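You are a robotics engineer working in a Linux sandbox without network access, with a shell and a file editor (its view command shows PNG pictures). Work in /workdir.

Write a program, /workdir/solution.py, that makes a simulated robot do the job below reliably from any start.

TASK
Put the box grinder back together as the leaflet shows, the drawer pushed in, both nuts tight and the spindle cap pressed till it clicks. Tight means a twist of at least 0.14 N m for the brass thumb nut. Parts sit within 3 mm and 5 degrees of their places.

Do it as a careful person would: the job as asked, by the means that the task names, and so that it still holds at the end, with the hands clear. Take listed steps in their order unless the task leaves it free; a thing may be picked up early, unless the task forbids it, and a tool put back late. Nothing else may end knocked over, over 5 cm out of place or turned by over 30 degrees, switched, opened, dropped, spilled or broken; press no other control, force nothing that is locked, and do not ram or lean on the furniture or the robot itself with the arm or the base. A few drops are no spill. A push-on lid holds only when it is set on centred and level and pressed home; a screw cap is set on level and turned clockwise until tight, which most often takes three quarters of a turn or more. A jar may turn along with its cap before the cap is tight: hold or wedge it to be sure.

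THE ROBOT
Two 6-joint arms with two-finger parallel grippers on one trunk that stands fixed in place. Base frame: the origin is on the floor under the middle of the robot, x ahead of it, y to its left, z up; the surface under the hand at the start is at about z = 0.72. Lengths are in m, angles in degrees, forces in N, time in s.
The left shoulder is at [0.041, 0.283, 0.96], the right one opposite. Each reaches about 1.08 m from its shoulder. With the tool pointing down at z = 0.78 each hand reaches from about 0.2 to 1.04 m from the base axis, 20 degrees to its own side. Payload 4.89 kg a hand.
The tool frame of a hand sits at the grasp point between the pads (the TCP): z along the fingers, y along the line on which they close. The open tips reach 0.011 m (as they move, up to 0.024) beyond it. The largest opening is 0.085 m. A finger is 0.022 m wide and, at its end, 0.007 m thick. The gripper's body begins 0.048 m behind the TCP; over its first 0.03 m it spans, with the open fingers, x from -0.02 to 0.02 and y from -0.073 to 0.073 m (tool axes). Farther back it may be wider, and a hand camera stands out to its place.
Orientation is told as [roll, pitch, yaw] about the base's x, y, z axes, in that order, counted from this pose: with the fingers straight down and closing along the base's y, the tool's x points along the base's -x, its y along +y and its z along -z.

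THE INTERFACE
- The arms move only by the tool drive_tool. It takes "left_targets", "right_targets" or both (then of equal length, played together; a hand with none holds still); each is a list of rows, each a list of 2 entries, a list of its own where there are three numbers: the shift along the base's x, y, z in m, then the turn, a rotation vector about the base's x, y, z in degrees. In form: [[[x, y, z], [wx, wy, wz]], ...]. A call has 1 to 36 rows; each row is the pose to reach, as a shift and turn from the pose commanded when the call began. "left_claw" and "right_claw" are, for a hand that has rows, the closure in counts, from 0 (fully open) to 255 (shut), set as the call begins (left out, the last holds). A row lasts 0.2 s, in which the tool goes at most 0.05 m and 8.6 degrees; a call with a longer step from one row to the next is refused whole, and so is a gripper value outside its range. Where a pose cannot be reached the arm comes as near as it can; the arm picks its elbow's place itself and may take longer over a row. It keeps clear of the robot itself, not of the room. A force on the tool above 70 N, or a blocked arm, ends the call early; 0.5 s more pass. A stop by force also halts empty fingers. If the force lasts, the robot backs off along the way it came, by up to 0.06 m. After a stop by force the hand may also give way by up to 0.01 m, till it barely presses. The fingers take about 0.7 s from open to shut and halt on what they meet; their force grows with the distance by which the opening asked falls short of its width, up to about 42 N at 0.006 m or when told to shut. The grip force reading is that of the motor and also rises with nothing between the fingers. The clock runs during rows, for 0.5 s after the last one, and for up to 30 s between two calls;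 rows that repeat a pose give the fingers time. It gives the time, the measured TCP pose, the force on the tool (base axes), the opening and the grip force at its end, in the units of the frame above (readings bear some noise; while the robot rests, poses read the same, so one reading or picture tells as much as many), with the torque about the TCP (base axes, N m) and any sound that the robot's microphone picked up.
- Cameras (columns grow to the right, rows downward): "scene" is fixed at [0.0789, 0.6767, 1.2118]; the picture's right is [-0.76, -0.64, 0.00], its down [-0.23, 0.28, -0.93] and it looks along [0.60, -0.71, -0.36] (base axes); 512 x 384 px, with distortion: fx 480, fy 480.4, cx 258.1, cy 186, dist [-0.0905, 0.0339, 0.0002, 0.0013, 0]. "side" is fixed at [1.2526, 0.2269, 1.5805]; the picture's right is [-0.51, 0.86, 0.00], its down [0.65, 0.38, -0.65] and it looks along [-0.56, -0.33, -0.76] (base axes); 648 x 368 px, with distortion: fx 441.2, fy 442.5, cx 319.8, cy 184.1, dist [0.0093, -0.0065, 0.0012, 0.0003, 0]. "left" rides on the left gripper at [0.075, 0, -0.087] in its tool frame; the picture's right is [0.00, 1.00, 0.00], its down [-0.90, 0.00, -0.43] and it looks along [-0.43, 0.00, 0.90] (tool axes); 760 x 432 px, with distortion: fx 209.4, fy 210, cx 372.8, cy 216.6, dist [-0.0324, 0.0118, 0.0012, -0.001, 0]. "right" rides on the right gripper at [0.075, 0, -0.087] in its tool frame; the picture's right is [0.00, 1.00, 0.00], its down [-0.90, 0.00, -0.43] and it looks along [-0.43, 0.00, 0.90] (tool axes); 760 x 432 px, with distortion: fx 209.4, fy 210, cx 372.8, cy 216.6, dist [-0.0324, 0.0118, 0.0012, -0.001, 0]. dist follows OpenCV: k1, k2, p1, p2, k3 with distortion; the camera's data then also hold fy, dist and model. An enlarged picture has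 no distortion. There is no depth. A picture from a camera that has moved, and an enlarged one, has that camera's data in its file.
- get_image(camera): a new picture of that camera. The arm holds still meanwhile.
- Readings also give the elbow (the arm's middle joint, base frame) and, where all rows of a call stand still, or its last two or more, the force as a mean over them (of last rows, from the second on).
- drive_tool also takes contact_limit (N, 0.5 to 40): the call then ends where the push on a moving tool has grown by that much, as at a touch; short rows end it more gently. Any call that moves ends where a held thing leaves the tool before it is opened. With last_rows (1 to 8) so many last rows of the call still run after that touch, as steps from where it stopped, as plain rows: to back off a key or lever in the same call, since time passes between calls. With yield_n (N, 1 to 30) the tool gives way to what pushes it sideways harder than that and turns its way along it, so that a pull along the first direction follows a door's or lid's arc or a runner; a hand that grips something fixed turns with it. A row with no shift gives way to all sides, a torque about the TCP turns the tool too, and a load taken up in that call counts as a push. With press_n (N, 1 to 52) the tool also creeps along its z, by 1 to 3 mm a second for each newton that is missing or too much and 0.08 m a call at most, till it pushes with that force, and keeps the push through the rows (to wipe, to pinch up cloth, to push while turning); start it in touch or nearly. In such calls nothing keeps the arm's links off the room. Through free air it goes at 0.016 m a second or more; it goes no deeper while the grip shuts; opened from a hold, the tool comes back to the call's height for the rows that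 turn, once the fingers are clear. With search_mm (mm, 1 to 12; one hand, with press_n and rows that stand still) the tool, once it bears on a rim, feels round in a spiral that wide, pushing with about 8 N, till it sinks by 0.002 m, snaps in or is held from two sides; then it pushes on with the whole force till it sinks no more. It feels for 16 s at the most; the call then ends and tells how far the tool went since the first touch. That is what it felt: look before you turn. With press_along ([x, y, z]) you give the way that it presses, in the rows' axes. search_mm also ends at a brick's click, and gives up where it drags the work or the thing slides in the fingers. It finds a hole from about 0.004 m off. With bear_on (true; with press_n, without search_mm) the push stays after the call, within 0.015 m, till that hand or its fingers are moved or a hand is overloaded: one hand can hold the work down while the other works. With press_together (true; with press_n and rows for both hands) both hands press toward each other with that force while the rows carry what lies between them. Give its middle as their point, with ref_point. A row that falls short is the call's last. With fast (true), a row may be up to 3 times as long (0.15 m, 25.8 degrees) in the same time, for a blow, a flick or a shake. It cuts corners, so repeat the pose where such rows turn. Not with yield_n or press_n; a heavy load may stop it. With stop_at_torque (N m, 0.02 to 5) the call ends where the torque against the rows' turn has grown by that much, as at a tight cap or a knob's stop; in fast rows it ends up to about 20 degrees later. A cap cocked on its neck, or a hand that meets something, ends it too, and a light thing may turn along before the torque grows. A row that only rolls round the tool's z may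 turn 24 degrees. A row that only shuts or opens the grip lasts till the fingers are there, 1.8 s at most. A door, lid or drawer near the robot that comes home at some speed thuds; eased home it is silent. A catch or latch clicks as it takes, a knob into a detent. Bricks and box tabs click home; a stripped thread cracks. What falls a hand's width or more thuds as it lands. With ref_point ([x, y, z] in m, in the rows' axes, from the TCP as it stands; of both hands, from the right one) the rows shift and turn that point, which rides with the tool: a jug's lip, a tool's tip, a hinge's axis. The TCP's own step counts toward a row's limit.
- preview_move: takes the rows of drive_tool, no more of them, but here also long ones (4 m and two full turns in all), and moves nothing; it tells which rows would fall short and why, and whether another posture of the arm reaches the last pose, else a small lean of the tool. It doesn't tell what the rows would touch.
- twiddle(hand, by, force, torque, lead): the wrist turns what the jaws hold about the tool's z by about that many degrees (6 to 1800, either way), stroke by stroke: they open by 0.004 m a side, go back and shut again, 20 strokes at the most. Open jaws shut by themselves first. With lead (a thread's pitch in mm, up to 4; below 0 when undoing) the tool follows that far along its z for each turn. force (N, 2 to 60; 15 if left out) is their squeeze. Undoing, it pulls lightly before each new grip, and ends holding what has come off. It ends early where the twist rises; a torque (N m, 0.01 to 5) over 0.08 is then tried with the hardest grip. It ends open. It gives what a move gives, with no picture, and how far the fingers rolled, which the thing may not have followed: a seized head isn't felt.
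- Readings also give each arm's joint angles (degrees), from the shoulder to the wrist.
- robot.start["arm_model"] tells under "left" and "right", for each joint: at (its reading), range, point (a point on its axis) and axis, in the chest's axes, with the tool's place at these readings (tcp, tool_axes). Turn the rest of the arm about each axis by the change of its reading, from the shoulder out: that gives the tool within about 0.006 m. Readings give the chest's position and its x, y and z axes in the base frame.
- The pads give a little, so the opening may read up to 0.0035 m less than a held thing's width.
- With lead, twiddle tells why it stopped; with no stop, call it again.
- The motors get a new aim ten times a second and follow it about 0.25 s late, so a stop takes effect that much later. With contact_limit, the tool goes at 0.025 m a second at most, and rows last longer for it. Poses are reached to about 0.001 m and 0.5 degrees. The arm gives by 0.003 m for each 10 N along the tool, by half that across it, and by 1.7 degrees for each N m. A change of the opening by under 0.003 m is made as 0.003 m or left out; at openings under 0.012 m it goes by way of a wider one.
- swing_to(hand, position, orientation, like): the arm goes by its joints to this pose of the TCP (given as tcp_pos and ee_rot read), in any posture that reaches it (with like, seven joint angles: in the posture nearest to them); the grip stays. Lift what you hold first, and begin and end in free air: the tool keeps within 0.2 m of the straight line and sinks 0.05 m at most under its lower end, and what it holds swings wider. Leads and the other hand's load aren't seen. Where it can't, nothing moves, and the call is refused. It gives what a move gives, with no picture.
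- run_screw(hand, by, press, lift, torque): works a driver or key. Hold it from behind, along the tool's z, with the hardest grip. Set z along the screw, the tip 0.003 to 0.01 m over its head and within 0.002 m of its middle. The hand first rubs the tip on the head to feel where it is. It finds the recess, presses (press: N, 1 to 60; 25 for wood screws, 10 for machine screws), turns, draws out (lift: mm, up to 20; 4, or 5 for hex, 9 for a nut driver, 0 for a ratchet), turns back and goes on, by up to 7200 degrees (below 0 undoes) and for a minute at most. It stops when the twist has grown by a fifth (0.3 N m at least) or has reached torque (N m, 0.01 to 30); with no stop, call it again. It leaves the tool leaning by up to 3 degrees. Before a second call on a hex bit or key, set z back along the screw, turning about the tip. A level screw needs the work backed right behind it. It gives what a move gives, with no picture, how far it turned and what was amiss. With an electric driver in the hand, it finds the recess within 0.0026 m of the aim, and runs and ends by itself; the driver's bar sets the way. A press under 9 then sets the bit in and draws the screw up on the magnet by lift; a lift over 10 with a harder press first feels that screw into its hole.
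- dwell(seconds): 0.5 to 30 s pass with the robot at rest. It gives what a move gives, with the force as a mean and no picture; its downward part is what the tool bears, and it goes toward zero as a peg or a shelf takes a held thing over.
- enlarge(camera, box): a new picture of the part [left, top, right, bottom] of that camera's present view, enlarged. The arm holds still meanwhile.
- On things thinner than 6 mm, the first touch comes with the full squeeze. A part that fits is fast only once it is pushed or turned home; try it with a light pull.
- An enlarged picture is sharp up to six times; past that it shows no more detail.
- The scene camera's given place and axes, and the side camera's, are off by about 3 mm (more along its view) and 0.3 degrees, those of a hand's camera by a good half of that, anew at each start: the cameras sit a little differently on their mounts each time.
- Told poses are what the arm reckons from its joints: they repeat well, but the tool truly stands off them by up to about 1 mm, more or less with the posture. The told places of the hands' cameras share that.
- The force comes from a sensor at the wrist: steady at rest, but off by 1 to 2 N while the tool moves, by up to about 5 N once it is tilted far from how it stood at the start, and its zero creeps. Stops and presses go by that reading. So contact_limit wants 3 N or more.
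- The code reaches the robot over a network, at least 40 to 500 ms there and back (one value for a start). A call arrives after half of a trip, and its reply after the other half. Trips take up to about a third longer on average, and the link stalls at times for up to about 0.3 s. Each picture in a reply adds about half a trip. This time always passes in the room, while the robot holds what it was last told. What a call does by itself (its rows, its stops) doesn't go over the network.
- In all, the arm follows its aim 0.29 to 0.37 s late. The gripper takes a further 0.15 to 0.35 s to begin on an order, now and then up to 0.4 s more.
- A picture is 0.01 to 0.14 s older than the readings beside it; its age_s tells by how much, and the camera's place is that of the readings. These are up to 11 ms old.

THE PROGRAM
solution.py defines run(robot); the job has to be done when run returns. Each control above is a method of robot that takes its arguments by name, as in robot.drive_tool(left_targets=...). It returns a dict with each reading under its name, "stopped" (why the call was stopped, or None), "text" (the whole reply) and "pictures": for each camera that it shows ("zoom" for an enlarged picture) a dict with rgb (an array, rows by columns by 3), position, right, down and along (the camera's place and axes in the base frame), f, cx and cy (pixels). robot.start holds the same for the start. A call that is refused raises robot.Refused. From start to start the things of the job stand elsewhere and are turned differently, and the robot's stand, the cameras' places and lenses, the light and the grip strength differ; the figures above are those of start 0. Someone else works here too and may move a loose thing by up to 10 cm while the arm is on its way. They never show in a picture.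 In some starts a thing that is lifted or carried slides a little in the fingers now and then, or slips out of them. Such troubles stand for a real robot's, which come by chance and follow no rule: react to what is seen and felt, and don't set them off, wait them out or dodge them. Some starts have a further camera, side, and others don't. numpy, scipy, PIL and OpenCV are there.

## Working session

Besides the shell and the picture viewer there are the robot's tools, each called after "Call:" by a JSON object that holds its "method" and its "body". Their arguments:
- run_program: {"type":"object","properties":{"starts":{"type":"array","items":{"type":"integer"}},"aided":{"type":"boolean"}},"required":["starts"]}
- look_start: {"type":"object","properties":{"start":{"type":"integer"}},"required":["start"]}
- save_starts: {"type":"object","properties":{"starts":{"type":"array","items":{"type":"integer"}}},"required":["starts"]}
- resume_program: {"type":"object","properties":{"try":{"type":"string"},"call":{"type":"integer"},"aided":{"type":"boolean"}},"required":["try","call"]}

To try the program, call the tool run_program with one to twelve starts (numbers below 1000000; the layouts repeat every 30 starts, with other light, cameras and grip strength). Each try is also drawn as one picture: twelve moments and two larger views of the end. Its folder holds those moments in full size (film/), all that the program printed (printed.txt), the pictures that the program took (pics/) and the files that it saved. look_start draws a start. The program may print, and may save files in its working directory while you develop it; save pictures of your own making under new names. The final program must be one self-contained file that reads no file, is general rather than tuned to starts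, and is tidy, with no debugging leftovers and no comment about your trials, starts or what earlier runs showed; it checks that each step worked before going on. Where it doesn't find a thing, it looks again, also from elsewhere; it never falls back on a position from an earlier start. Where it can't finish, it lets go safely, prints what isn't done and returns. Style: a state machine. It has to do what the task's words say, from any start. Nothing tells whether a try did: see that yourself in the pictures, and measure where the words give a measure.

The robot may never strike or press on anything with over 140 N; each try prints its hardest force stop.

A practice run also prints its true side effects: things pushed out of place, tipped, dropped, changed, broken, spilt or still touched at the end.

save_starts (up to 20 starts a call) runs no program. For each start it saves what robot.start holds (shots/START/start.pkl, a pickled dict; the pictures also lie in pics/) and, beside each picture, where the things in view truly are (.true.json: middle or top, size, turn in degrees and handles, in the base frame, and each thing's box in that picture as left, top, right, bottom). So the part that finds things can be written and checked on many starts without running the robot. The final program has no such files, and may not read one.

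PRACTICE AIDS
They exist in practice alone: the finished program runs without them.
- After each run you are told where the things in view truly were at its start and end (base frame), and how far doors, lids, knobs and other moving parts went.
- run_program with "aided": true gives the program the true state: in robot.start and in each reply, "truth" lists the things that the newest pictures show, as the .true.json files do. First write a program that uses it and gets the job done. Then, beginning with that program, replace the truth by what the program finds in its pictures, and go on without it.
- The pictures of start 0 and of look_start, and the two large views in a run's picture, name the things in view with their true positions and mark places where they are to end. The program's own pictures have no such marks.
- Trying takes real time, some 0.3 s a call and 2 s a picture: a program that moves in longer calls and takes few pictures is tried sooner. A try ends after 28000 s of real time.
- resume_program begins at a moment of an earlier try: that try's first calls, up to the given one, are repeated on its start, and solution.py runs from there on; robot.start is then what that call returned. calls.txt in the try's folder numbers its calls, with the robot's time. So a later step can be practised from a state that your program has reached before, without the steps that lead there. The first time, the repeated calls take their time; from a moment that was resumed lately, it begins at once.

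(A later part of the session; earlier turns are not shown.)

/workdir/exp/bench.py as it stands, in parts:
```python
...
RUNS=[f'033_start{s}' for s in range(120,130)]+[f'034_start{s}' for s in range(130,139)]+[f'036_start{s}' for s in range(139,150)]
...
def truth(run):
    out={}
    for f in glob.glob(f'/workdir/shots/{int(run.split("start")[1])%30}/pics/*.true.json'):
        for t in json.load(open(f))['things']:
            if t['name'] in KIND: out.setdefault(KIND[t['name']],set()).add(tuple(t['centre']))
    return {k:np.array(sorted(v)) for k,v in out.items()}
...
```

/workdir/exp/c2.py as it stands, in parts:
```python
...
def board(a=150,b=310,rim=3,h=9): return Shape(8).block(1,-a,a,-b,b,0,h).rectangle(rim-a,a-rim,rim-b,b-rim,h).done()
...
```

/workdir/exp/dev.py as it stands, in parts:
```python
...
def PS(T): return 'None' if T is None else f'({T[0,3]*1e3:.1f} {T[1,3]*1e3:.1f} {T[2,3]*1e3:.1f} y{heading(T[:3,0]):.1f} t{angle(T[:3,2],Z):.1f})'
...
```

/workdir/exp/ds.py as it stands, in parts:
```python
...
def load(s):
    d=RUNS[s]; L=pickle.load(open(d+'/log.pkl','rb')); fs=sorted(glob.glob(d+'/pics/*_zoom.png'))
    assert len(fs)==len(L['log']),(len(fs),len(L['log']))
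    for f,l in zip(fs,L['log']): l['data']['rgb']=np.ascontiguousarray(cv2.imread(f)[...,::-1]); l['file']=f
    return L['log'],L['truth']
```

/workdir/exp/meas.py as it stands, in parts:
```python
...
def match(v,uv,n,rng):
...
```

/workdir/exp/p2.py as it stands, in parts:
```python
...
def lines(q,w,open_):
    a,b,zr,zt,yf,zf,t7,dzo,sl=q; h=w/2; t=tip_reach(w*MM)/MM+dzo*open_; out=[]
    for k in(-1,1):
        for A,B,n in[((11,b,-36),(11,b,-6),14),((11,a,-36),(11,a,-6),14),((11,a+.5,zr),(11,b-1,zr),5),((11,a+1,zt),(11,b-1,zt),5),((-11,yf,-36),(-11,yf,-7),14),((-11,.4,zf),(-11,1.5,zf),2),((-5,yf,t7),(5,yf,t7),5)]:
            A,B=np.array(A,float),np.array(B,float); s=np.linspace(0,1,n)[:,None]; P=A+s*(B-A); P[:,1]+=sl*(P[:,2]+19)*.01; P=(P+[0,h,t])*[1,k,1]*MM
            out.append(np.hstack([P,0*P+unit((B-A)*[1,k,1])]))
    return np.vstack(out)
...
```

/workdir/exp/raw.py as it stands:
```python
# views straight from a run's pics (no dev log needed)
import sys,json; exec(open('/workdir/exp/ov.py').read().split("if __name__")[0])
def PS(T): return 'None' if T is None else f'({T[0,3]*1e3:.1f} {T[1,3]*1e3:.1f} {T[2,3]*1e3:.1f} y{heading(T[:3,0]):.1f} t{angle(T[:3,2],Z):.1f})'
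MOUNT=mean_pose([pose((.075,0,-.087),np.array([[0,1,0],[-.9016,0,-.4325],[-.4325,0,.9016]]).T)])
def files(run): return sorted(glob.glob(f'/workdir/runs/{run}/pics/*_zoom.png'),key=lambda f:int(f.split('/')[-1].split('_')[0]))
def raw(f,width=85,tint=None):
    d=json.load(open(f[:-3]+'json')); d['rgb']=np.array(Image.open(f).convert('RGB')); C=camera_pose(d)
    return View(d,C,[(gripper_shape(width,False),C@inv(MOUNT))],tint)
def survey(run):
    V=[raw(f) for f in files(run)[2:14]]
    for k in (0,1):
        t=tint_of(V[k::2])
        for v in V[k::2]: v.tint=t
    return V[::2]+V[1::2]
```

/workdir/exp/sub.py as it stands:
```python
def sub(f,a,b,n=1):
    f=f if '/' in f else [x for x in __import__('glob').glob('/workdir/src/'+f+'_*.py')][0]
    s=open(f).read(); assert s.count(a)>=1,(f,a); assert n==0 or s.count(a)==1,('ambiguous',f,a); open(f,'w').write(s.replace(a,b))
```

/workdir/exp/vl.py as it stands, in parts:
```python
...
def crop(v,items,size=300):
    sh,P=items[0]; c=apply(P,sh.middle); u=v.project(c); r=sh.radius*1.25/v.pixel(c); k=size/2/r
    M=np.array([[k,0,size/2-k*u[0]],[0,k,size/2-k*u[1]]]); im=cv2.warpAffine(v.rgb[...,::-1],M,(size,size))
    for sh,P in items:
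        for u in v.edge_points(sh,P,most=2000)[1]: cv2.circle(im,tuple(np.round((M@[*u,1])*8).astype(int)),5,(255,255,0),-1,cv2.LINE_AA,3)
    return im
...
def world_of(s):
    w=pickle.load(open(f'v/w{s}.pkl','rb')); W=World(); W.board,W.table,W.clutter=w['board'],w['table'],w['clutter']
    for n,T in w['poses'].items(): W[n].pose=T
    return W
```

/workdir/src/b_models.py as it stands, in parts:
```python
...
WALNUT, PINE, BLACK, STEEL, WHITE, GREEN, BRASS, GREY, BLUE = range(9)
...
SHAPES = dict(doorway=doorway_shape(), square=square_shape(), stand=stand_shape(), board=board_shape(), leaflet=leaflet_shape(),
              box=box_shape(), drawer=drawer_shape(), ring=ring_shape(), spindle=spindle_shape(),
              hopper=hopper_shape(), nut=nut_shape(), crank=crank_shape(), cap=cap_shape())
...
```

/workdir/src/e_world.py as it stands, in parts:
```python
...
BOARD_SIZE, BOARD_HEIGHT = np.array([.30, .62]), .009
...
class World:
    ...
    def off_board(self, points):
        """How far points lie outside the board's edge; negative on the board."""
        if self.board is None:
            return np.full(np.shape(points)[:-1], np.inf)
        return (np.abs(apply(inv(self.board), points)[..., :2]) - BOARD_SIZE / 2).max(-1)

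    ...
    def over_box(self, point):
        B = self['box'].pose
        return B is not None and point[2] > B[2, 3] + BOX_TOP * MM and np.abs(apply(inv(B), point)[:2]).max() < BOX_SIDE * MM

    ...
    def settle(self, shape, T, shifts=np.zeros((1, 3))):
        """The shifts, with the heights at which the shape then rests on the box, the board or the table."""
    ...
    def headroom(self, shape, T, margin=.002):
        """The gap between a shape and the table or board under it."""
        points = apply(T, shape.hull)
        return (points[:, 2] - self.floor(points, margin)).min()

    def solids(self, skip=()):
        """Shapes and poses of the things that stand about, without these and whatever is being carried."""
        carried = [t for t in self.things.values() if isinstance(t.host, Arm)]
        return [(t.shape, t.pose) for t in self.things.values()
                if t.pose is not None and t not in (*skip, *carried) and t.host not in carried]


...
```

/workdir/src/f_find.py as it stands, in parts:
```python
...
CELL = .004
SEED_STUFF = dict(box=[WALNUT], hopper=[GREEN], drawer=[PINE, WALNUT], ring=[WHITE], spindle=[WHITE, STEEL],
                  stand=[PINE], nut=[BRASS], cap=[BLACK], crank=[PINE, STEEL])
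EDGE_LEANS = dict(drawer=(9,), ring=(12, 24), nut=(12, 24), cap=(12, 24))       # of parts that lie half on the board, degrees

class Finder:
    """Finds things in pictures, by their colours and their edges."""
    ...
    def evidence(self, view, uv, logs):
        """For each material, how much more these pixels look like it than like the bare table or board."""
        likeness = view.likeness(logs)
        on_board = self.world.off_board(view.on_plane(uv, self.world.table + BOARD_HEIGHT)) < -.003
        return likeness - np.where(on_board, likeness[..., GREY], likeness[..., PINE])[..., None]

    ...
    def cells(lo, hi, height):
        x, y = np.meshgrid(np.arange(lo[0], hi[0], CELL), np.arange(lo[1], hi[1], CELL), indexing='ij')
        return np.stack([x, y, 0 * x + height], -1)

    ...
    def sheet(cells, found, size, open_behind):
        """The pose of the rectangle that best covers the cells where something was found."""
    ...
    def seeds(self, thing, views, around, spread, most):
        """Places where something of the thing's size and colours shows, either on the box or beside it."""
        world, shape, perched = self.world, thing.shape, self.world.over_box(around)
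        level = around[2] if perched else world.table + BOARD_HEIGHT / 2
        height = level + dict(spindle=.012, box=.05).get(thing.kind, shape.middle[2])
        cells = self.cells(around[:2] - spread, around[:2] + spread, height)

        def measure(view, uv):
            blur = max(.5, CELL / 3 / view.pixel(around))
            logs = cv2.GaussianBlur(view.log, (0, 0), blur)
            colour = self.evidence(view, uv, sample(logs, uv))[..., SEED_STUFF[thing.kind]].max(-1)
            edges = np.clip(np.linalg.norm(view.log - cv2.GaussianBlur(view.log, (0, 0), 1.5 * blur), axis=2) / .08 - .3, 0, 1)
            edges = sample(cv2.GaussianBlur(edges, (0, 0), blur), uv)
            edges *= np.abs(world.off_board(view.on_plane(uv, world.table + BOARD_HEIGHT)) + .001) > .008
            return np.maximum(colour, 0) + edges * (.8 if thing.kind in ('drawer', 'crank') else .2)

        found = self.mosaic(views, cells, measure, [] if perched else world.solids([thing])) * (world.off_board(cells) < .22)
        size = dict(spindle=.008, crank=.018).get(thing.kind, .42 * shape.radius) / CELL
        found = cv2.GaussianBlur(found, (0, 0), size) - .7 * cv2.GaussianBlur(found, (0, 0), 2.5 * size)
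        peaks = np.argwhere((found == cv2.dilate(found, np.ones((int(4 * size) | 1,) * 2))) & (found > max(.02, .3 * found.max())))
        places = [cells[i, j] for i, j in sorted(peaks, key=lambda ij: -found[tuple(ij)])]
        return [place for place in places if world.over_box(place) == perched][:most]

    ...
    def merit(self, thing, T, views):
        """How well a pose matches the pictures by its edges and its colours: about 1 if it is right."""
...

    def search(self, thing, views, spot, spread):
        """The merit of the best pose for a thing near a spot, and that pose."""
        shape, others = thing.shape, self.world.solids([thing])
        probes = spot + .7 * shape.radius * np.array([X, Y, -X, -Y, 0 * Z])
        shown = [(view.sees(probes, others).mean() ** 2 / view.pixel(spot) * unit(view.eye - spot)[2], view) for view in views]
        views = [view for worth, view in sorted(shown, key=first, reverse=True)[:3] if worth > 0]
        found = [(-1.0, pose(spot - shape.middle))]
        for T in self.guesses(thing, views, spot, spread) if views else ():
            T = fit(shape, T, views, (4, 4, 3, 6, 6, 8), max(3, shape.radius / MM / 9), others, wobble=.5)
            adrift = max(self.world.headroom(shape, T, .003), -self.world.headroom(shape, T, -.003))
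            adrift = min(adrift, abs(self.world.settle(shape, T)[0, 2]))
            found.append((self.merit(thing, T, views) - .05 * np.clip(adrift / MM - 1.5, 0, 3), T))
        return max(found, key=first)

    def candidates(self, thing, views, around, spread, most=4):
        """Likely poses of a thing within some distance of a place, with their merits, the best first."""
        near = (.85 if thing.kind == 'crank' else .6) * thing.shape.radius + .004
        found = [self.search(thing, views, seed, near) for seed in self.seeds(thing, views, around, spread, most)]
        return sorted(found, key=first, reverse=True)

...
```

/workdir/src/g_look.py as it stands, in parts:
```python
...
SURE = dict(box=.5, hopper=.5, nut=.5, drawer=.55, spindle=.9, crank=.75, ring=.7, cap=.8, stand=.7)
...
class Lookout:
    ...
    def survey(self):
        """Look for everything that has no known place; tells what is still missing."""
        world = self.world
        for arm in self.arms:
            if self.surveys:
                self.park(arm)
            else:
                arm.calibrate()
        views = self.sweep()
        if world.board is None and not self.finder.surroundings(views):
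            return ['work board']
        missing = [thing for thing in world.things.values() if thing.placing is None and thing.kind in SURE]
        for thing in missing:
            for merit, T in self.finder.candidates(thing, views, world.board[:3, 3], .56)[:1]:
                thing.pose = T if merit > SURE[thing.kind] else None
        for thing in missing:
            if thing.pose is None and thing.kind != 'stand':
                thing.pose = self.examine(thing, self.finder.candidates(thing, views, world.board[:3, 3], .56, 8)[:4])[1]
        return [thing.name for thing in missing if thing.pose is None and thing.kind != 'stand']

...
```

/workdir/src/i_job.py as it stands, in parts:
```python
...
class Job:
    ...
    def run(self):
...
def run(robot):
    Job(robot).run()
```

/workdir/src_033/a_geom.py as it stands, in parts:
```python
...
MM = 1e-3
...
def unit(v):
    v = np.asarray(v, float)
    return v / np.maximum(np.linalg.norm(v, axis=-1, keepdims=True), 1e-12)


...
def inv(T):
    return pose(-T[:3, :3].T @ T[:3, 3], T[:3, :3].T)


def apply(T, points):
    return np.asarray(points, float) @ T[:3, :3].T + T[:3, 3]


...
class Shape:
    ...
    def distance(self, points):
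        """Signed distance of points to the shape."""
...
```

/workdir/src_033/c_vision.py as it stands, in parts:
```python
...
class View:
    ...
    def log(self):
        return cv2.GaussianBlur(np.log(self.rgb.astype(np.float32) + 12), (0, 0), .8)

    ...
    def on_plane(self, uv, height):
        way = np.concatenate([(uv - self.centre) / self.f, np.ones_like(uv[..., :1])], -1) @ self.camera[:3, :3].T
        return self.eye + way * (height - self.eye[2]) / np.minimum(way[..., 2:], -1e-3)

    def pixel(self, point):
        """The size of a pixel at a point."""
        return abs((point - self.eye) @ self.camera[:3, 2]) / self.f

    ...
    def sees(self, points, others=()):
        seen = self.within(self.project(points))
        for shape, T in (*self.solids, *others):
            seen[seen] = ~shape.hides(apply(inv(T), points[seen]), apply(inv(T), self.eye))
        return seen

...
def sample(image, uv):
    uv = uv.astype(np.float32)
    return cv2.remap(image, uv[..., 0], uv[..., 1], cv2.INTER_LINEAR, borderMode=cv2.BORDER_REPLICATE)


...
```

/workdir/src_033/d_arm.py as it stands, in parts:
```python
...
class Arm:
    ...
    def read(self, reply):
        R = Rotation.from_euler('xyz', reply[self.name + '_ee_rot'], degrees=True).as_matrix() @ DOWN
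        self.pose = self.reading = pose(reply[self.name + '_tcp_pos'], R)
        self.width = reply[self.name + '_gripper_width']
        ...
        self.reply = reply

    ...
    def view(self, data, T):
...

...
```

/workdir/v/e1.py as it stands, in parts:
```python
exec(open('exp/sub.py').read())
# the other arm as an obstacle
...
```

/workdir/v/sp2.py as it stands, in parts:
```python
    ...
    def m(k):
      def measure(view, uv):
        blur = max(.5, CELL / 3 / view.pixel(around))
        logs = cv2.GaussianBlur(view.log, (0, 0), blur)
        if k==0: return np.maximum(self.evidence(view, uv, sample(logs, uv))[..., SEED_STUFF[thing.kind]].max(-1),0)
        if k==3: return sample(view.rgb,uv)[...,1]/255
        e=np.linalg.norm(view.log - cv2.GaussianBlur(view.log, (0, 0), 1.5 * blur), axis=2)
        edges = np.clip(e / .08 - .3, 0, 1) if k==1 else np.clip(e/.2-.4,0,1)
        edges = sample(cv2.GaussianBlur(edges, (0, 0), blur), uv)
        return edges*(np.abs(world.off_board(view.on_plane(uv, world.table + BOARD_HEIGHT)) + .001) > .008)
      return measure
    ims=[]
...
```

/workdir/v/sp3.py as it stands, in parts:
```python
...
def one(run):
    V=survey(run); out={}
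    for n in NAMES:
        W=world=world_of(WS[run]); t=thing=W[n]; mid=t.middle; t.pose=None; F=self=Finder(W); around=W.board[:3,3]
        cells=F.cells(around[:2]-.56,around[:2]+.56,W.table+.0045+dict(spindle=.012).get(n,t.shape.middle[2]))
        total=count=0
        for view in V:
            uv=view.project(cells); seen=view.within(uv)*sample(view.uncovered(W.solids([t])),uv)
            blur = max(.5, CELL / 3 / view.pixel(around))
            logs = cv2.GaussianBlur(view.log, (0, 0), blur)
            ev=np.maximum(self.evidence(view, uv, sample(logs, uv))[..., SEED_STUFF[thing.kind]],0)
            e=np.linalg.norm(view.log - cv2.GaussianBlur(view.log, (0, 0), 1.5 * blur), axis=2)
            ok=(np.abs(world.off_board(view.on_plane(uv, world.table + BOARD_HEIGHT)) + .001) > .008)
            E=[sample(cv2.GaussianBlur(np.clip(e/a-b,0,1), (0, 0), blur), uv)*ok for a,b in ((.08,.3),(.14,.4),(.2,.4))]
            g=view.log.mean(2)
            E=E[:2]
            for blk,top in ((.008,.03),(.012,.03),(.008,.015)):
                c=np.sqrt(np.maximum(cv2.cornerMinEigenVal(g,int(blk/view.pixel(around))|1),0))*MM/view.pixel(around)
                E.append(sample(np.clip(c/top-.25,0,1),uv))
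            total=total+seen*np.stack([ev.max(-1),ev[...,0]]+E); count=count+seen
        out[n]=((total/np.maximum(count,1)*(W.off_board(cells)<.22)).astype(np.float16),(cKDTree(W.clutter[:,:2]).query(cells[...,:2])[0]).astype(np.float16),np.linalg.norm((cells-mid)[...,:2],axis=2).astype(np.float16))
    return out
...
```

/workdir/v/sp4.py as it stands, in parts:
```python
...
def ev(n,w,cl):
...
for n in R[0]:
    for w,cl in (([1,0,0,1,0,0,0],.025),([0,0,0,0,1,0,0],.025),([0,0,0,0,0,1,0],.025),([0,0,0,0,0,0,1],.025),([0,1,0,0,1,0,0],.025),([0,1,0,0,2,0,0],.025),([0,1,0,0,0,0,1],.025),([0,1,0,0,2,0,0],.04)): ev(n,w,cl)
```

View /workdir/v/ov.png

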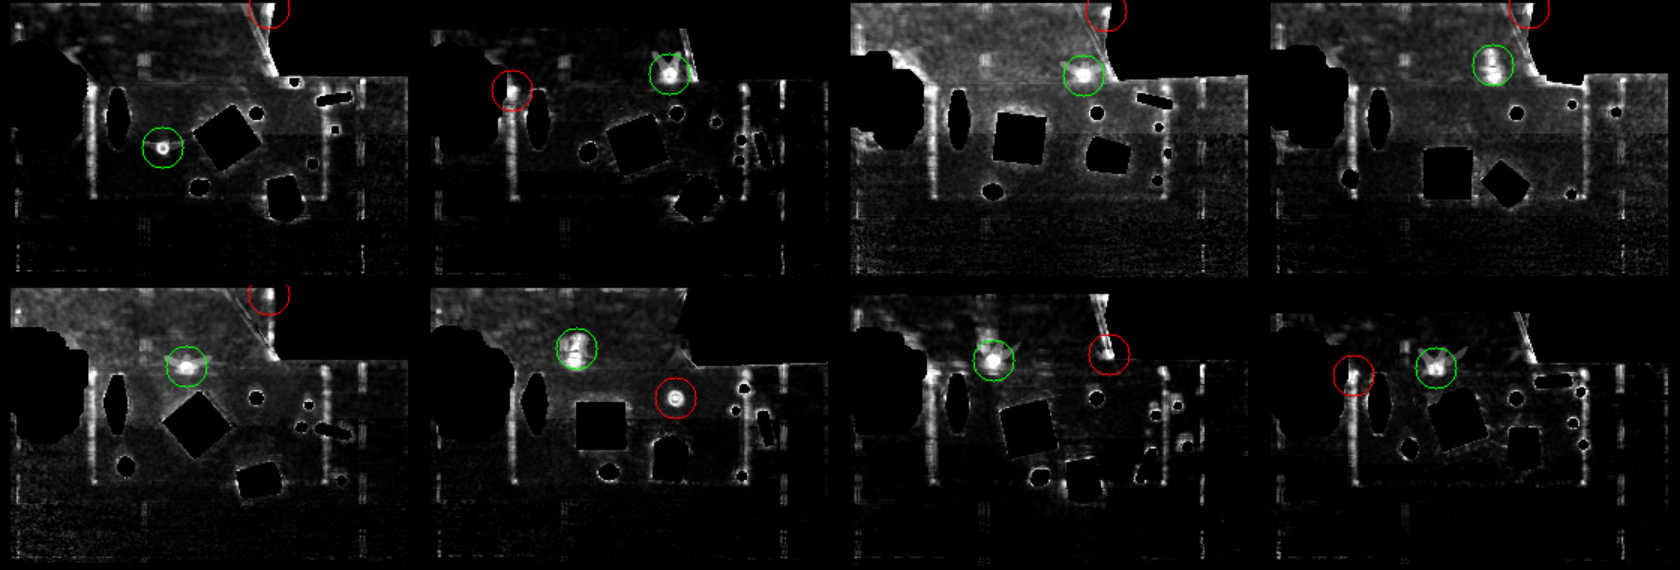

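```bash
cd /workdir && sed -i 's/((.008,.03),(.012,.03),(.008,.015))/((.008,.05),(.008,.08),(.008,.12))/' v/sp3.py && python - <<'E'
s=open('v/sp4.py').read()
s=s[:s.index('    for w,cl in')]+"""    for k in (4,5,6):
        for c,e in ((0,1),(1,1),(1,2),(1,4)):
            w=[0]*7; w[1]=c; w[k]=e; ev(n,w,.035)
"""
open('v/sp4.py','w').write(s)
E
OMP_NUM_THREADS=1 python v/sp3.py; python v/sp4.py | awk '{$1=$1};1' | sed 's/0.035 //; s/, /,/g'
```

```text
drawer [0,0,0,0,1,0,0] [0.83 0.9 0.94 0.95 1.07 1.3 ]
drawer [0,1,0,0,1,0,0] [1.96 2.34 2.46 2.46 2.54 3.19]
drawer [0,1,0,0,2,0,0] [1.33 1.5 1.63 1.64 1.71 2.21]
drawer [0,1,0,0,4,0,0] [1.03 1.11 1.16 1.18 1.34 1.71]
drawer [0,0,0,0,0,1,0] [0.81 0.81 0.84 0.87 1.12 1.41]
drawer [0,1,0,0,0,1,0] [3.26 3.4 3.55 3.57 3.78 5.06]
drawer [0,1,0,0,0,2,0] [1.9 1.96 2.12 2.29 2.35 3.12]
drawer [0,1,0,0,0,4,0] [1.17 1.37 1.38 1.42 1.46 2.06]
drawer [0,0,0,0,0,0,1] [0.69 0.71 0.76 0.77 1.05 1.48]
drawer [0,1,0,0,0,0,1] [4.52 4.83 5.09 5.28 6.4 8.82]
drawer [0,1,0,0,0,0,2] [2.72 2.76 3.02 3.23 3.68 5.11]
drawer [0,1,0,0,0,0,4] [1.5 1.54 1.86 1.9 2.04 3.1 ]
ring [0,0,0,0,1,0,0] [0.96 1.11 1.23 1.24 1.27 1.53]
ring [0,1,0,0,1,0,0] [1.27 1.36 1.39 1.44 1.48 1.9 ]
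ring [0,1,0,0,2,0,0] [1.17 1.29 1.3 1.45 1.48 1.72]
ring [0,1,0,0,4,0,0] [1.06 1.2 1.3 1.36 1.41 1.63]
ring [0,0,0,0,0,1,0] [0.87 1.16 1.17 1.31 1.38 1.72]
ring [0,1,0,0,0,1,0] [1.3 1.39 1.48 1.49 1.55 2.03]
ring [0,1,0,0,0,2,0] [1.17 1.34 1.42 1.51 1.56 1.88]
ring [0,1,0,0,0,4,0] [1.02 1.29 1.34 1.44 1.5 1.81]
ring [0,0,0,0,0,0,1] [0.71 0.96 1.09 1.15 1.38 1.68]
ring [0,1,0,0,0,0,1] [1.29 1.31 1.39 1.42 1.52 2.14]
ring [0,1,0,0,0,0,2] [1.14 1.32 1.36 1.43 1.46 2.07]
ring [0,1,0,0,0,0,4] [0.93 1.17 1.26 1.26 1.44 1.92]
first nut [0,0,0,0,1,0,0] [0.92 0.95 1.01 1.02 1.05 1.15]
first nut [0,1,0,0,1,0,0] [1.55 1.67 1.77 1.79 1.85 2.01]
first nut [0,1,0,0,2,0,0] [1.32 1.35 1.36 1.4 1.46 1.59]
first nut [0,1,0,0,4,0,0] [1.14 1.16 1.2 1.22 1.26 1.38]
first nut [0,0,0,0,0,1,0] [0.91 0.92 1. 1.01 1.03 1.23]
first nut [0,1,0,0,0,1,0] [1.75 1.82 1.83 1.83 1.87 2.24]
first nut [0,1,0,0,0,2,0] [1.37 1.39 1.44 1.45 1.47 1.72]
first nut [0,1,0,0,0,4,0] [1.14 1.17 1.21 1.23 1.27 1.47]
first nut [0,0,0,0,0,0,1] [0.85 0.87 0.92 0.97 1.06 1.46]
first nut [0,1,0,0,0,0,1] [1.63 1.68 1.86 2.04 2.19 2.82]
first nut [0,1,0,0,0,0,2] [1.25 1.29 1.4 1.55 1.57 2.01]
first nut [0,1,0,0,0,0,4] [1.05 1.08 1.19 1.24 1.31 1.79]
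cap [0,0,0,0,1,0,0] [0.84 0.93 0.99 0.99 1.01 1.07]
cap [0,1,0,0,1,0,0] [1.03 1.18 1.29 1.29 1.31 1.46]
cap [0,1,0,0,2,0,0] [0.92 1.05 1.13 1.14 1.17 1.24]
cap [0,1,0,0,4,0,0] [0.88 0.98 1.07 1.07 1.09 1.16]
cap [0,0,0,0,0,1,0] [0.75 0.78 0.81 0.83 0.93 1.1 ]
cap [0,1,0,0,0,1,0] [0.95 1.09 1.09 1.15 1.26 1.55]
cap [0,1,0,0,0,2,0] [0.83 0.93 0.98 0.98 1.09 1.3 ]
cap [0,1,0,0,0,4,0] [0.79 0.86 0.89 0.92 1.02 1.19]
cap [0,0,0,0,0,0,1] [0.48 0.5 0.59 0.63 0.7 1.08]
cap [0,1,0,0,0,0,1] [0.79 0.87 0.96 0.99 1.17 1.57]
cap [0,1,0,0,0,0,2] [0.64 0.68 0.8 0.82 0.94 1.33]
cap [0,1,0,0,0,0,4] [0.56 0.59 0.71 0.73 0.82 1.19]
crank [0,0,0,0,1,0,0] [0.78 0.79 1.08 1.27 1.32 1.94]
crank [0,1,0,0,1,0,0] [0.56 1.02 1.15 1.18 1.41 2.12]
crank [0,1,0,0,2,0,0] [0.65 0.98 1.1 1.23 1.27 2.02]
crank [0,1,0,0,4,0,0] [0.71 0.88 1.18 1.2 1.27 2. ]
crank [0,0,0,0,0,1,0] [0.92 1.12 1.16 1.29 1.42 2.63]
crank [0,1,0,0,0,1,0] [0.57 1. 1.16 1.57 1.66 2.78]
crank [0,1,0,0,0,2,0] [0.71 1.16 1.23 1.24 1.51 2.61]
crank [0,1,0,0,0,4,0] [0.8 1.1 1.16 1.34 1.4 2.62]
crank [0,0,0,0,0,0,1] [1.11 1.16 1.41 1.44 1.52 3.62]
crank [0,1,0,0,0,0,1] [0.58 0.93 1.15 1.67 1.8 3.52]
crank [0,1,0,0,0,0,2] [0.76 1.15 1.23 1.44 1.56 3.31]
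crank [0,1,0,0,0,0,4] [0.9 1.16 1.4 1.44 1.47 3.6 ]
spindle [0,0,0,0,1,0,0] [0.73 0.86 1.04 1.07 1.14 1.33]
spindle [0,1,0,0,1,0,0] [0.86 0.97 1. 1.16 1.21 1.48]
spindle [0,1,0,0,2,0,0] [0.87 0.95 1.06 1.16 1.23 1.44]
spindle [0,1,0,0,4,0,0] [0.82 0.91 1.1 1.13 1.16 1.41]
spindle [0,0,0,0,0,1,0] [0.59 0.74 0.79 1.01 1.11 1.58]
spindle [0,1,0,0,0,1,0] [0.77 0.95 1. 1.06 1.2 1.64]
spindle [0,1,0,0,0,2,0] [0.74 0.86 1.02 1.07 1.21 1.59]
spindle [0,1,0,0,0,4,0] [0.66 0.8 1.06 1.07 1.2 1.58]
spindle [0,0,0,0,0,0,1] [0.46 0.49 0.64 0.8 0.95 1.57]
spindle [0,1,0,0,0,0,1] [0.69 0.77 0.79 0.79 0.87 1.64]
spindle [0,1,0,0,0,0,2] [0. 0.61 0.63 0.8 0.88 1.54]
spindle [0,1,0,0,0,0,4] [0.54 0.54 0.61 0.8 0.92 1.56]
```

```bash
cd /workdir && sed -i 's/((.008,.05),(.008,.08),(.008,.12))/((.008,.02),(.008,.03),(.008,.04))/; s/g=view.log.mean(2)/g=logs.mean(2)/' v/sp3.py && sed -i 's/((0,1),(1,1),(1,2),(1,4))/((1,1),(1,2))/' v/sp4.py
OMP_NUM_THREADS=1 python v/sp3.py; python v/sp4.py | awk '{$1=$1};1' | sed 's/0.035 //; s/, /,/g'
```

```text
drawer [0,1,0,0,1,0,0] [1.75 2.21 2.21 2.29 2.38 2.68]
drawer [0,1,0,0,2,0,0] [1.38 1.69 1.71 1.81 1.83 2.03]
drawer [0,1,0,0,0,1,0] [2.15 2.56 2.68 2.78 2.85 3.49]
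drawer [0,1,0,0,0,2,0] [1.56 1.81 1.93 1.95 1.97 2.53]
drawer [0,1,0,0,0,0,1] [2.86 3.07 3.2 3.26 3.45 4.59]
drawer [0,1,0,0,0,0,2] [1.96 2.06 2.11 2.13 2.15 3.2 ]
ring [0,1,0,0,1,0,0] [1.24 1.25 1.36 1.52 1.55 1.84]
ring [0,1,0,0,2,0,0] [1.1 1.1 1.26 1.42 1.51 1.67]
ring [0,1,0,0,0,1,0] [1.33 1.34 1.67 1.68 1.73 2.12]
ring [0,1,0,0,0,2,0] [1.15 1.18 1.56 1.6 1.74 1.94]
ring [0,1,0,0,0,0,1] [1.42 1.46 1.72 1.77 1.85 2.31]
ring [0,1,0,0,0,0,2] [1.19 1.26 1.65 1.73 1.87 2.18]
first nut [0,1,0,0,1,0,0] [1.35 1.47 1.54 1.55 1.64 1.81]
first nut [0,1,0,0,2,0,0] [1.15 1.22 1.24 1.27 1.29 1.42]
first nut [0,1,0,0,0,1,0] [1.52 1.63 1.74 1.76 1.79 2. ]
first nut [0,1,0,0,0,2,0] [1.26 1.36 1.37 1.41 1.41 1.54]
first nut [0,1,0,0,0,0,1] [1.62 1.7 1.79 1.82 1.87 2.1 ]
first nut [0,1,0,0,0,0,2] [1.36 1.37 1.42 1.48 1.49 1.63]
cap [0,1,0,0,1,0,0] [1.07 1.12 1.12 1.17 1.18 1.34]
cap [0,1,0,0,2,0,0] [0.96 0.99 1.01 1.04 1.04 1.15]
cap [0,1,0,0,0,1,0] [1.12 1.16 1.23 1.27 1.3 1.45]
cap [0,1,0,0,0,2,0] [1. 1.03 1.1 1.14 1.17 1.23]
cap [0,1,0,0,0,0,1] [1.14 1.15 1.22 1.28 1.36 1.49]
cap [0,1,0,0,0,0,2] [1.01 1.02 1.07 1.08 1.19 1.29]
crank [0,1,0,0,1,0,0] [0.61 0.99 1.08 1.22 1.31 1.85]
crank [0,1,0,0,2,0,0] [0.68 0.96 1.03 1.24 1.35 1.74]
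crank [0,1,0,0,0,1,0] [0.57 1. 1.35 1.41 1.48 2.49]
crank [0,1,0,0,0,2,0] [0.65 1.05 1.16 1.47 1.52 2.27]
crank [0,1,0,0,0,0,1] [0.58 0.97 1.5 1.64 1.86 2.86]
crank [0,1,0,0,0,0,2] [0.69 1.12 1.39 1.5 1.77 2.78]
spindle [0,1,0,0,1,0,0] [0.86 0.91 1.11 1.13 1.18 1.31]
spindle [0,1,0,0,2,0,0] [0.86 1.02 1.06 1.07 1.12 1.27]
spindle [0,1,0,0,0,1,0] [1.04 1.17 1.18 1.19 1.33 1.58]
spindle [0,1,0,0,0,2,0] [1.08 1.16 1.17 1.23 1.27 1.52]
spindle [0,1,0,0,0,0,1] [1.06 1.11 1.18 1.32 1.39 1.67]
spindle [0,1,0,0,0,0,2] [1. 1.19 1.28 1.3 1.33 1.68]
```

```bash
cd /workdir && python - <<'E'
exec(open('exp/sub.py').read())
sub('f','''SEED_STUFF = dict(box=[WALNUT], hopper=[GREEN], drawer=[PINE, WALNUT], ring=[WHITE], spindle=[WHITE, STEEL],
                  stand=[PINE], nut=[BRASS], cap=[BLACK], crank=[PINE, STEEL])
''','''SEED_STUFF = dict(box=WALNUT, hopper=GREEN, drawer=PINE, ring=WHITE, spindle=WHITE, stand=PINE, nut=BRASS, cap=BLACK, crank=PINE)
''')
sub('f','''        """Places where something of the thing's size and colours shows, either on the box or beside it."""
''','''        """Places where something of the thing's size shows, by its colour or its corners, either on the box or beside it."""
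''')
sub('f','''
        def measure(view, uv):
            blur = max(.5, CELL / 3 / view.pixel(around))
            logs = cv2.GaussianBlur(view.log, (0, 0), blur)
            colour = self.evidence(view, uv, sample(logs, uv))[..., SEED_STUFF[thing.kind]].max(-1)
            edges = np.clip(np.linalg.norm(view.log - cv2.GaussianBlur(view.log, (0, 0), 1.5 * blur), axis=2) / .08 - .3, 0, 1)
            edges = sample(cv2.GaussianBlur(edges, (0, 0), blur), uv)
            edges *= np.abs(world.off_board(view.on_plane(uv, world.table + BOARD_HEIGHT)) + .001) > .008
            return np.maximum(colour, 0) + edges * (.8 if thing.kind in ('drawer', 'crank') else .2)
''','''        off_cloth = cKDTree(world.clutter[:, :2]).query(cells[..., :2])[0] > .035

        def measure(view, uv):
            scale = CELL / max(view.pixel(around), .2 * MM)
            logs = cv2.GaussianBlur(view.log, (0, 0), max(.5, scale / 3))
            colour = self.evidence(view, uv, sample(logs, uv))[..., SEED_STUFF[thing.kind]]
            corners = scale * np.sqrt(np.maximum(cv2.cornerMinEigenVal(logs.mean(2), max(3, int(2 * scale) | 1)), 0))
            return np.maximum(colour, 0) + off_cloth * np.clip(sample(corners, uv) / .14 - .25, 0, 1)
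''')
sub('g','.56, 8)[:4])[1]','.56, 12)[:4])[1]')
E
cat > v/surv.py <<'E'
exec(open('/workdir/exp/bench.py').read())
WS=pickle.load(open('/workdir/v/worlds.pkl','rb'))
def one(run):
    V=survey(run); T0=world_of(WS[run]); W=world_of(WS[run]); F=Finder(W); out=[]; tr=truth(run)
    things=[t for t in W.things.values() if t.kind in SURE]
    for t in things: t.pose=None
    right=lambda t,T: t.kind=='stand' or np.linalg.norm((tr[t.kind]-apply(T,t.shape.middle))[:,:2],axis=1).min()<.012
    for t in things:
        for m,T in F.candidates(t,V,W.board[:3,3],.56)[:1]:
            if m>SURE[t.kind]:
                t.pose=T
                if not right(t,T): out.append(f'WRONG {t.name} {m:.2f}')
    for t in things:
        if t.pose is None:
            if t.kind=='stand': out.append('nostand'); continue
            C=F.candidates(t,V,W.board[:3,3],.56,12); out.append(f'{t.name}:'+','.join(f'{m:.2f}'+'*'*int(right(t,T)) for m,T in C[:3])); t.pose=T0[t.name].pose
    print(run[-3:],' '.join(out),flush=True)
from multiprocessing import Pool
with Pool(2) as p: R=p.map(one,RUNS,1)
E
time OMP_NUM_THREADS=1 timeout 570 python v/surv.py
```

```text
121 spindle:0.59,0.53*,0.43
120 cap:0.66*,0.45,0.43 spindle:0.86*,0.55,0.22
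122 
123 spindle:0.57*,0.51,0.36
124 spindle:0.54*,0.50,0.43
125 
127 spindle:0.70*,0.49,0.32
126 spindle:0.75*,0.75*,0.47
128 
129 ring:0.63*,0.11,-1.00 spindle:0.87*,0.51,-1.00
130 ring:0.60*,0.29,0.17
131 drawer:0.55*,-0.01,-1.00 spindle:0.47,0.44*,0.29
132 ring:0.49*,0.07,-1.00 nostand cap:0.66*,0.25,0.24
133 ring:0.51,0.50*,-1.00 spindle:0.69*,0.63,0.46
134 spindle:0.81*,0.53,-1.00
135 
136 cap:0.75*,0.24,0.22 spindle:0.62*,0.36,0.35
137 spindle:0.76*,0.45,0.35
real	9m30.042s
user	0m0.255s
sys	0m0.038s
```

```bash
cd /workdir && cat > v/sp6.py <<'E'
exec(open('/workdir/exp/bench.py').read())
WS=pickle.load(open('/workdir/v/worlds.pkl','rb')); ims=[]
for s,n in ((121,'spindle'),(120,'spindle'),(123,'spindle'),(124,'spindle'),(133,'spindle'),(133,'ring'),(131,'spindle')):
    run=[r for r in RUNS if r.endswith(str(s))][0]
    V=survey(run); W=world_of(WS[run]); F=Finder(W); t=W[n]; t.pose=None; t0=time.time()
    C=F.candidates(t,V,W.board[:3,3],.56,12); print(s,len(C),round(time.time()-t0))
    for m,T in C[:3]:
        c=apply(T,t.shape.middle); v=max(V,key=lambda v:v.sees(c[None]+.02*np.array([X,Y,-X,-Y]),W.solids([t])).mean()**2/v.pixel(c)*unit(v.eye-c)[2])
        im=crop(v,[(t.shape,T)],200,W.solids([t]),pad=1.8); cv2.putText(im,f'{s} {m:.2f}',(3,12),0,.45,(0,0,255),1); ims.append(im)
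sheet(ims,cols=6)
E
python v/sp6.py
```

```text
121 12 10
120 4 4
123 4 4
124 9 8
133 9 7
133 4 11
131 5 5
```

View /workdir/v/ov.png

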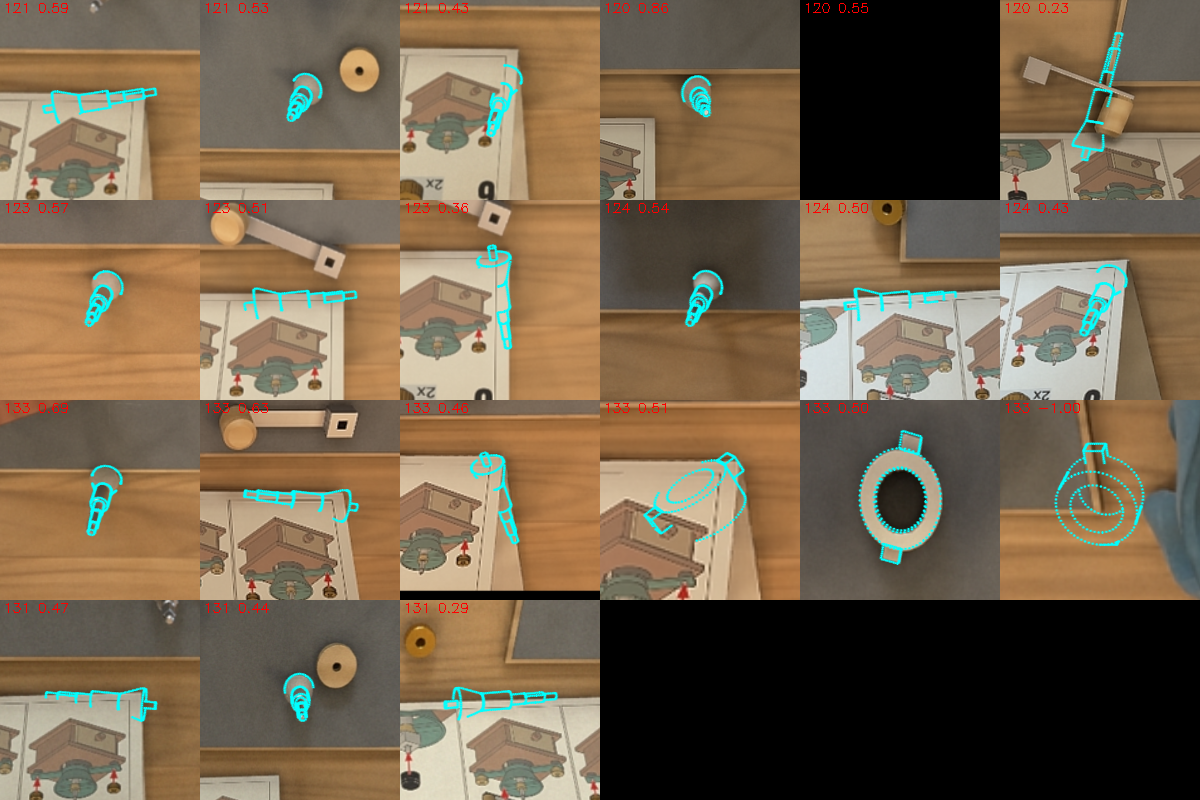

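```bash
cd /workdir && python - <<'E'
exec(open('exp/sub.py').read())
sub('f','''            adrift = max(self.world.headroom(shape, T, .003), -self.world.headroom(shape, T, -.003))
            adrift = min(adrift, abs(self.world.settle(shape, T)[0, 2]))
            found.append((self.merit(thing, T, views) - .05 * np.clip(adrift / MM - 1.5, 0, 3), T))
''','''            found.append((self.merit(thing, T, views) - self.oddness(shape, T), T))
''')
sub('f','''    def search(self, thing''','''    def oddness(self, shape, T):
        """What a pose loses in merit for not resting on anything, or for cutting into the leaflet."""
        world, leaflet = self.world, self.world['leaflet']
        adrift = min(max(world.headroom(shape, T, .003), -world.headroom(shape, T, -.003)), abs(world.settle(shape, T)[0, 2]))
        cut = 0 if leaflet.pose is None else -leaflet.shape.distance(apply(inv(leaflet.pose) @ T, shape.hull)).min()
        return .05 * (np.clip(adrift / MM - 1.5, 0, 3) + np.clip(cut / MM - 1.5, 0, 6))

    def search(self, thing''')
s=open('v/sp6.py').read()
s=s.replace("        c=apply(T","        print('   ',round(m,2),round(W['leaflet'].shape.distance(apply(inv(W['leaflet'].pose)@T,t.shape.hull)).min()*1e3,1),PS(T)); c=apply(T")
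s+='''
print(sorted(round(SHAPES['leaflet'].distance(apply(inv(w['poses']['leaflet'])@T,SHAPES[n.split()[-1]].hull)).min()*1e3,1) for w in WS.values() for n,T in w['poses'].items() if n!='leaflet' and T is not None)[:8])
'''
open('v/sp6.py','w').write(s)
E
python v/sp6.py
```

```text
121 12 9
    0.53 85.3 (907.9 -204.4 730.9 y-1.6 t0.4)
    0.3 159.3 (840.8 -366.6 730.5 y-26.5 t85.2)
    0.3 -7.4 (1007.5 -267.0 739.2 y93.7 t100.7)
120 4 4
    0.86 26.2 (880.1 -105.9 719.7 y-4.6 t0.5)
    0.25 -14.1 (912.3 -221.5 732.8 y-113.3 t97.5)
    0.2 -2.1 (916.5 -291.8 743.4 y153.4 t99.4)
123 4 4
    0.57 158.7 (942.4 23.8 723.1 y-3.9 t0.4)
    0.21 -10.8 (956.0 -213.9 731.8 y147.5 t95.1)
    0.13 -6.0 (943.1 -149.9 731.8 y-0.8 t94.9)
124 9 7
    0.54 282.4 (933.1 24.9 729.8 y-10.2 t1.0)
    0.21 -7.4 (999.0 -424.2 733.0 y139.4 t97.0)
    0.2 -3.3 (981.7 -264.8 734.1 y22.4 t97.0)
133 9 7
    0.69 255.2 (1018.1 19.5 721.1 y-11.9 t1.0)
    0.47 -4.7 (1053.9 -226.6 730.3 y-141.2 t96.0)
    0.22 1.1 (1034.8 -414.5 733.6 y102.3 t99.3)
133 4 11
    0.5 392.1 (805.5 90.2 742.8 y-13.3 t179.0)
    0.21 -18.3 (1050.1 -260.1 738.4 y113.8 t92.4)
    -1.0 468.2 (1003.4 240.4 722.2 y0.0 t0.0)
131 5 4
    0.44 76.8 (910.2 -125.8 725.4 y3.2 t0.3)
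    0.26 -5.6 (998.8 -218.7 739.2 y117.0 t102.0)
    0.24 350.1 (669.3 9.6 727.0 y0.4 t1.4)
[np.float64(5.4), np.float64(5.8), np.float64(17.0), np.float64(20.5), np.float64(26.1), np.float64(33.1), np.float64(33.6), np.float64(39.8)]
```

```bash
cd /workdir && cat > v/la.py <<'E'
exec(open('/workdir/exp/bench.py').read())
def one(run):
    L,V=load(run); S=pickle.load(open(f'/workdir/runs/{run}/snap.pkl','rb')); lines=open(f'/workdir/runs/{run}/log.txt').read().splitlines(); last=0; out=[]
    for k,l in enumerate(lines):
        m=re.match(r'\[\d+s c(\d+) v(\d+)\]\s+cand ([a-z ]+) \[np.float64\(([\d.]+)\).*\(([-\d.]+) ([-\d.]+) ([-\d.]+) y',l)
        if not m or 'search' not in lines[k-1] or float(m[4])<.45: continue
        c,v=int(m[1]),int(m[2]); s=pickle.loads(S[max(x for x in S if x!='start' and x<=c)])
        W=World(); W.table,W.board,W.clutter=s['world']
        for n,(p,h,f,d) in s['things'].items(): t=W[n]; t.placing,t.host,t.done=p,W.things.get(h),d
        t=W[m[3]]; t.host=None; t.pose=None; p=np.array([float(m[i]) for i in(5,6,7)])*MM
        T=min((f[2] for f in L['fits'] if f[1]==t.kind),key=lambda T:np.linalg.norm(T[:3,3]-p)); mid=apply(T,t.shape.middle)
        ar=apply(W['box'].pose,.068*Z) if t.kind!='box' and W.over_box(mid) else mid*[1,1,0]+[.02,.02,W.table+.02]
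        sd=Finder(W).seeds(t,[V[v-2],V[v-1]],ar,.17,20); d=[np.linalg.norm((x-mid)[:2]) for x in sd]
        near=(.85 if t.kind=='crank' else .6)*t.shape.radius+.006
        out.append(f'{t.kind}{"^"*int(ar[2]>.78)} {m[4]}:{next((i for i,x in enumerate(d) if x<near),-round(min(d,default=1)*1e3))}')
    print(run[-3:],' | '.join(out),flush=True)
for r in ['034_start126']+RUNS[10:]: one(r)
E
python v/la.py
```

```text
126 spindle 1.18:1 | spindle 1.15:-35 | spindle 0.5:3
130 
131 cap 1.04:0
132 cap 0.73:-1000
133 
134 
135 drawer 0.68:0
136 spindle 0.78:-1000 | nut 1.18:0 | nut 1.18:0 | crank 1.11:0
137 nut 1.15:0
138 
139 
140 
141 
142 drawer 0.75:0 | nut 0.95:0
143 crank 1.19:0
144 
145 
146 
147 cap 0.98:0
148 
149 drawer 0.74:0 | crank 1.05:0 | cap 0.7:0 | cap 0.68:0 | cap 0.68:0 | cap 0.64:0
```

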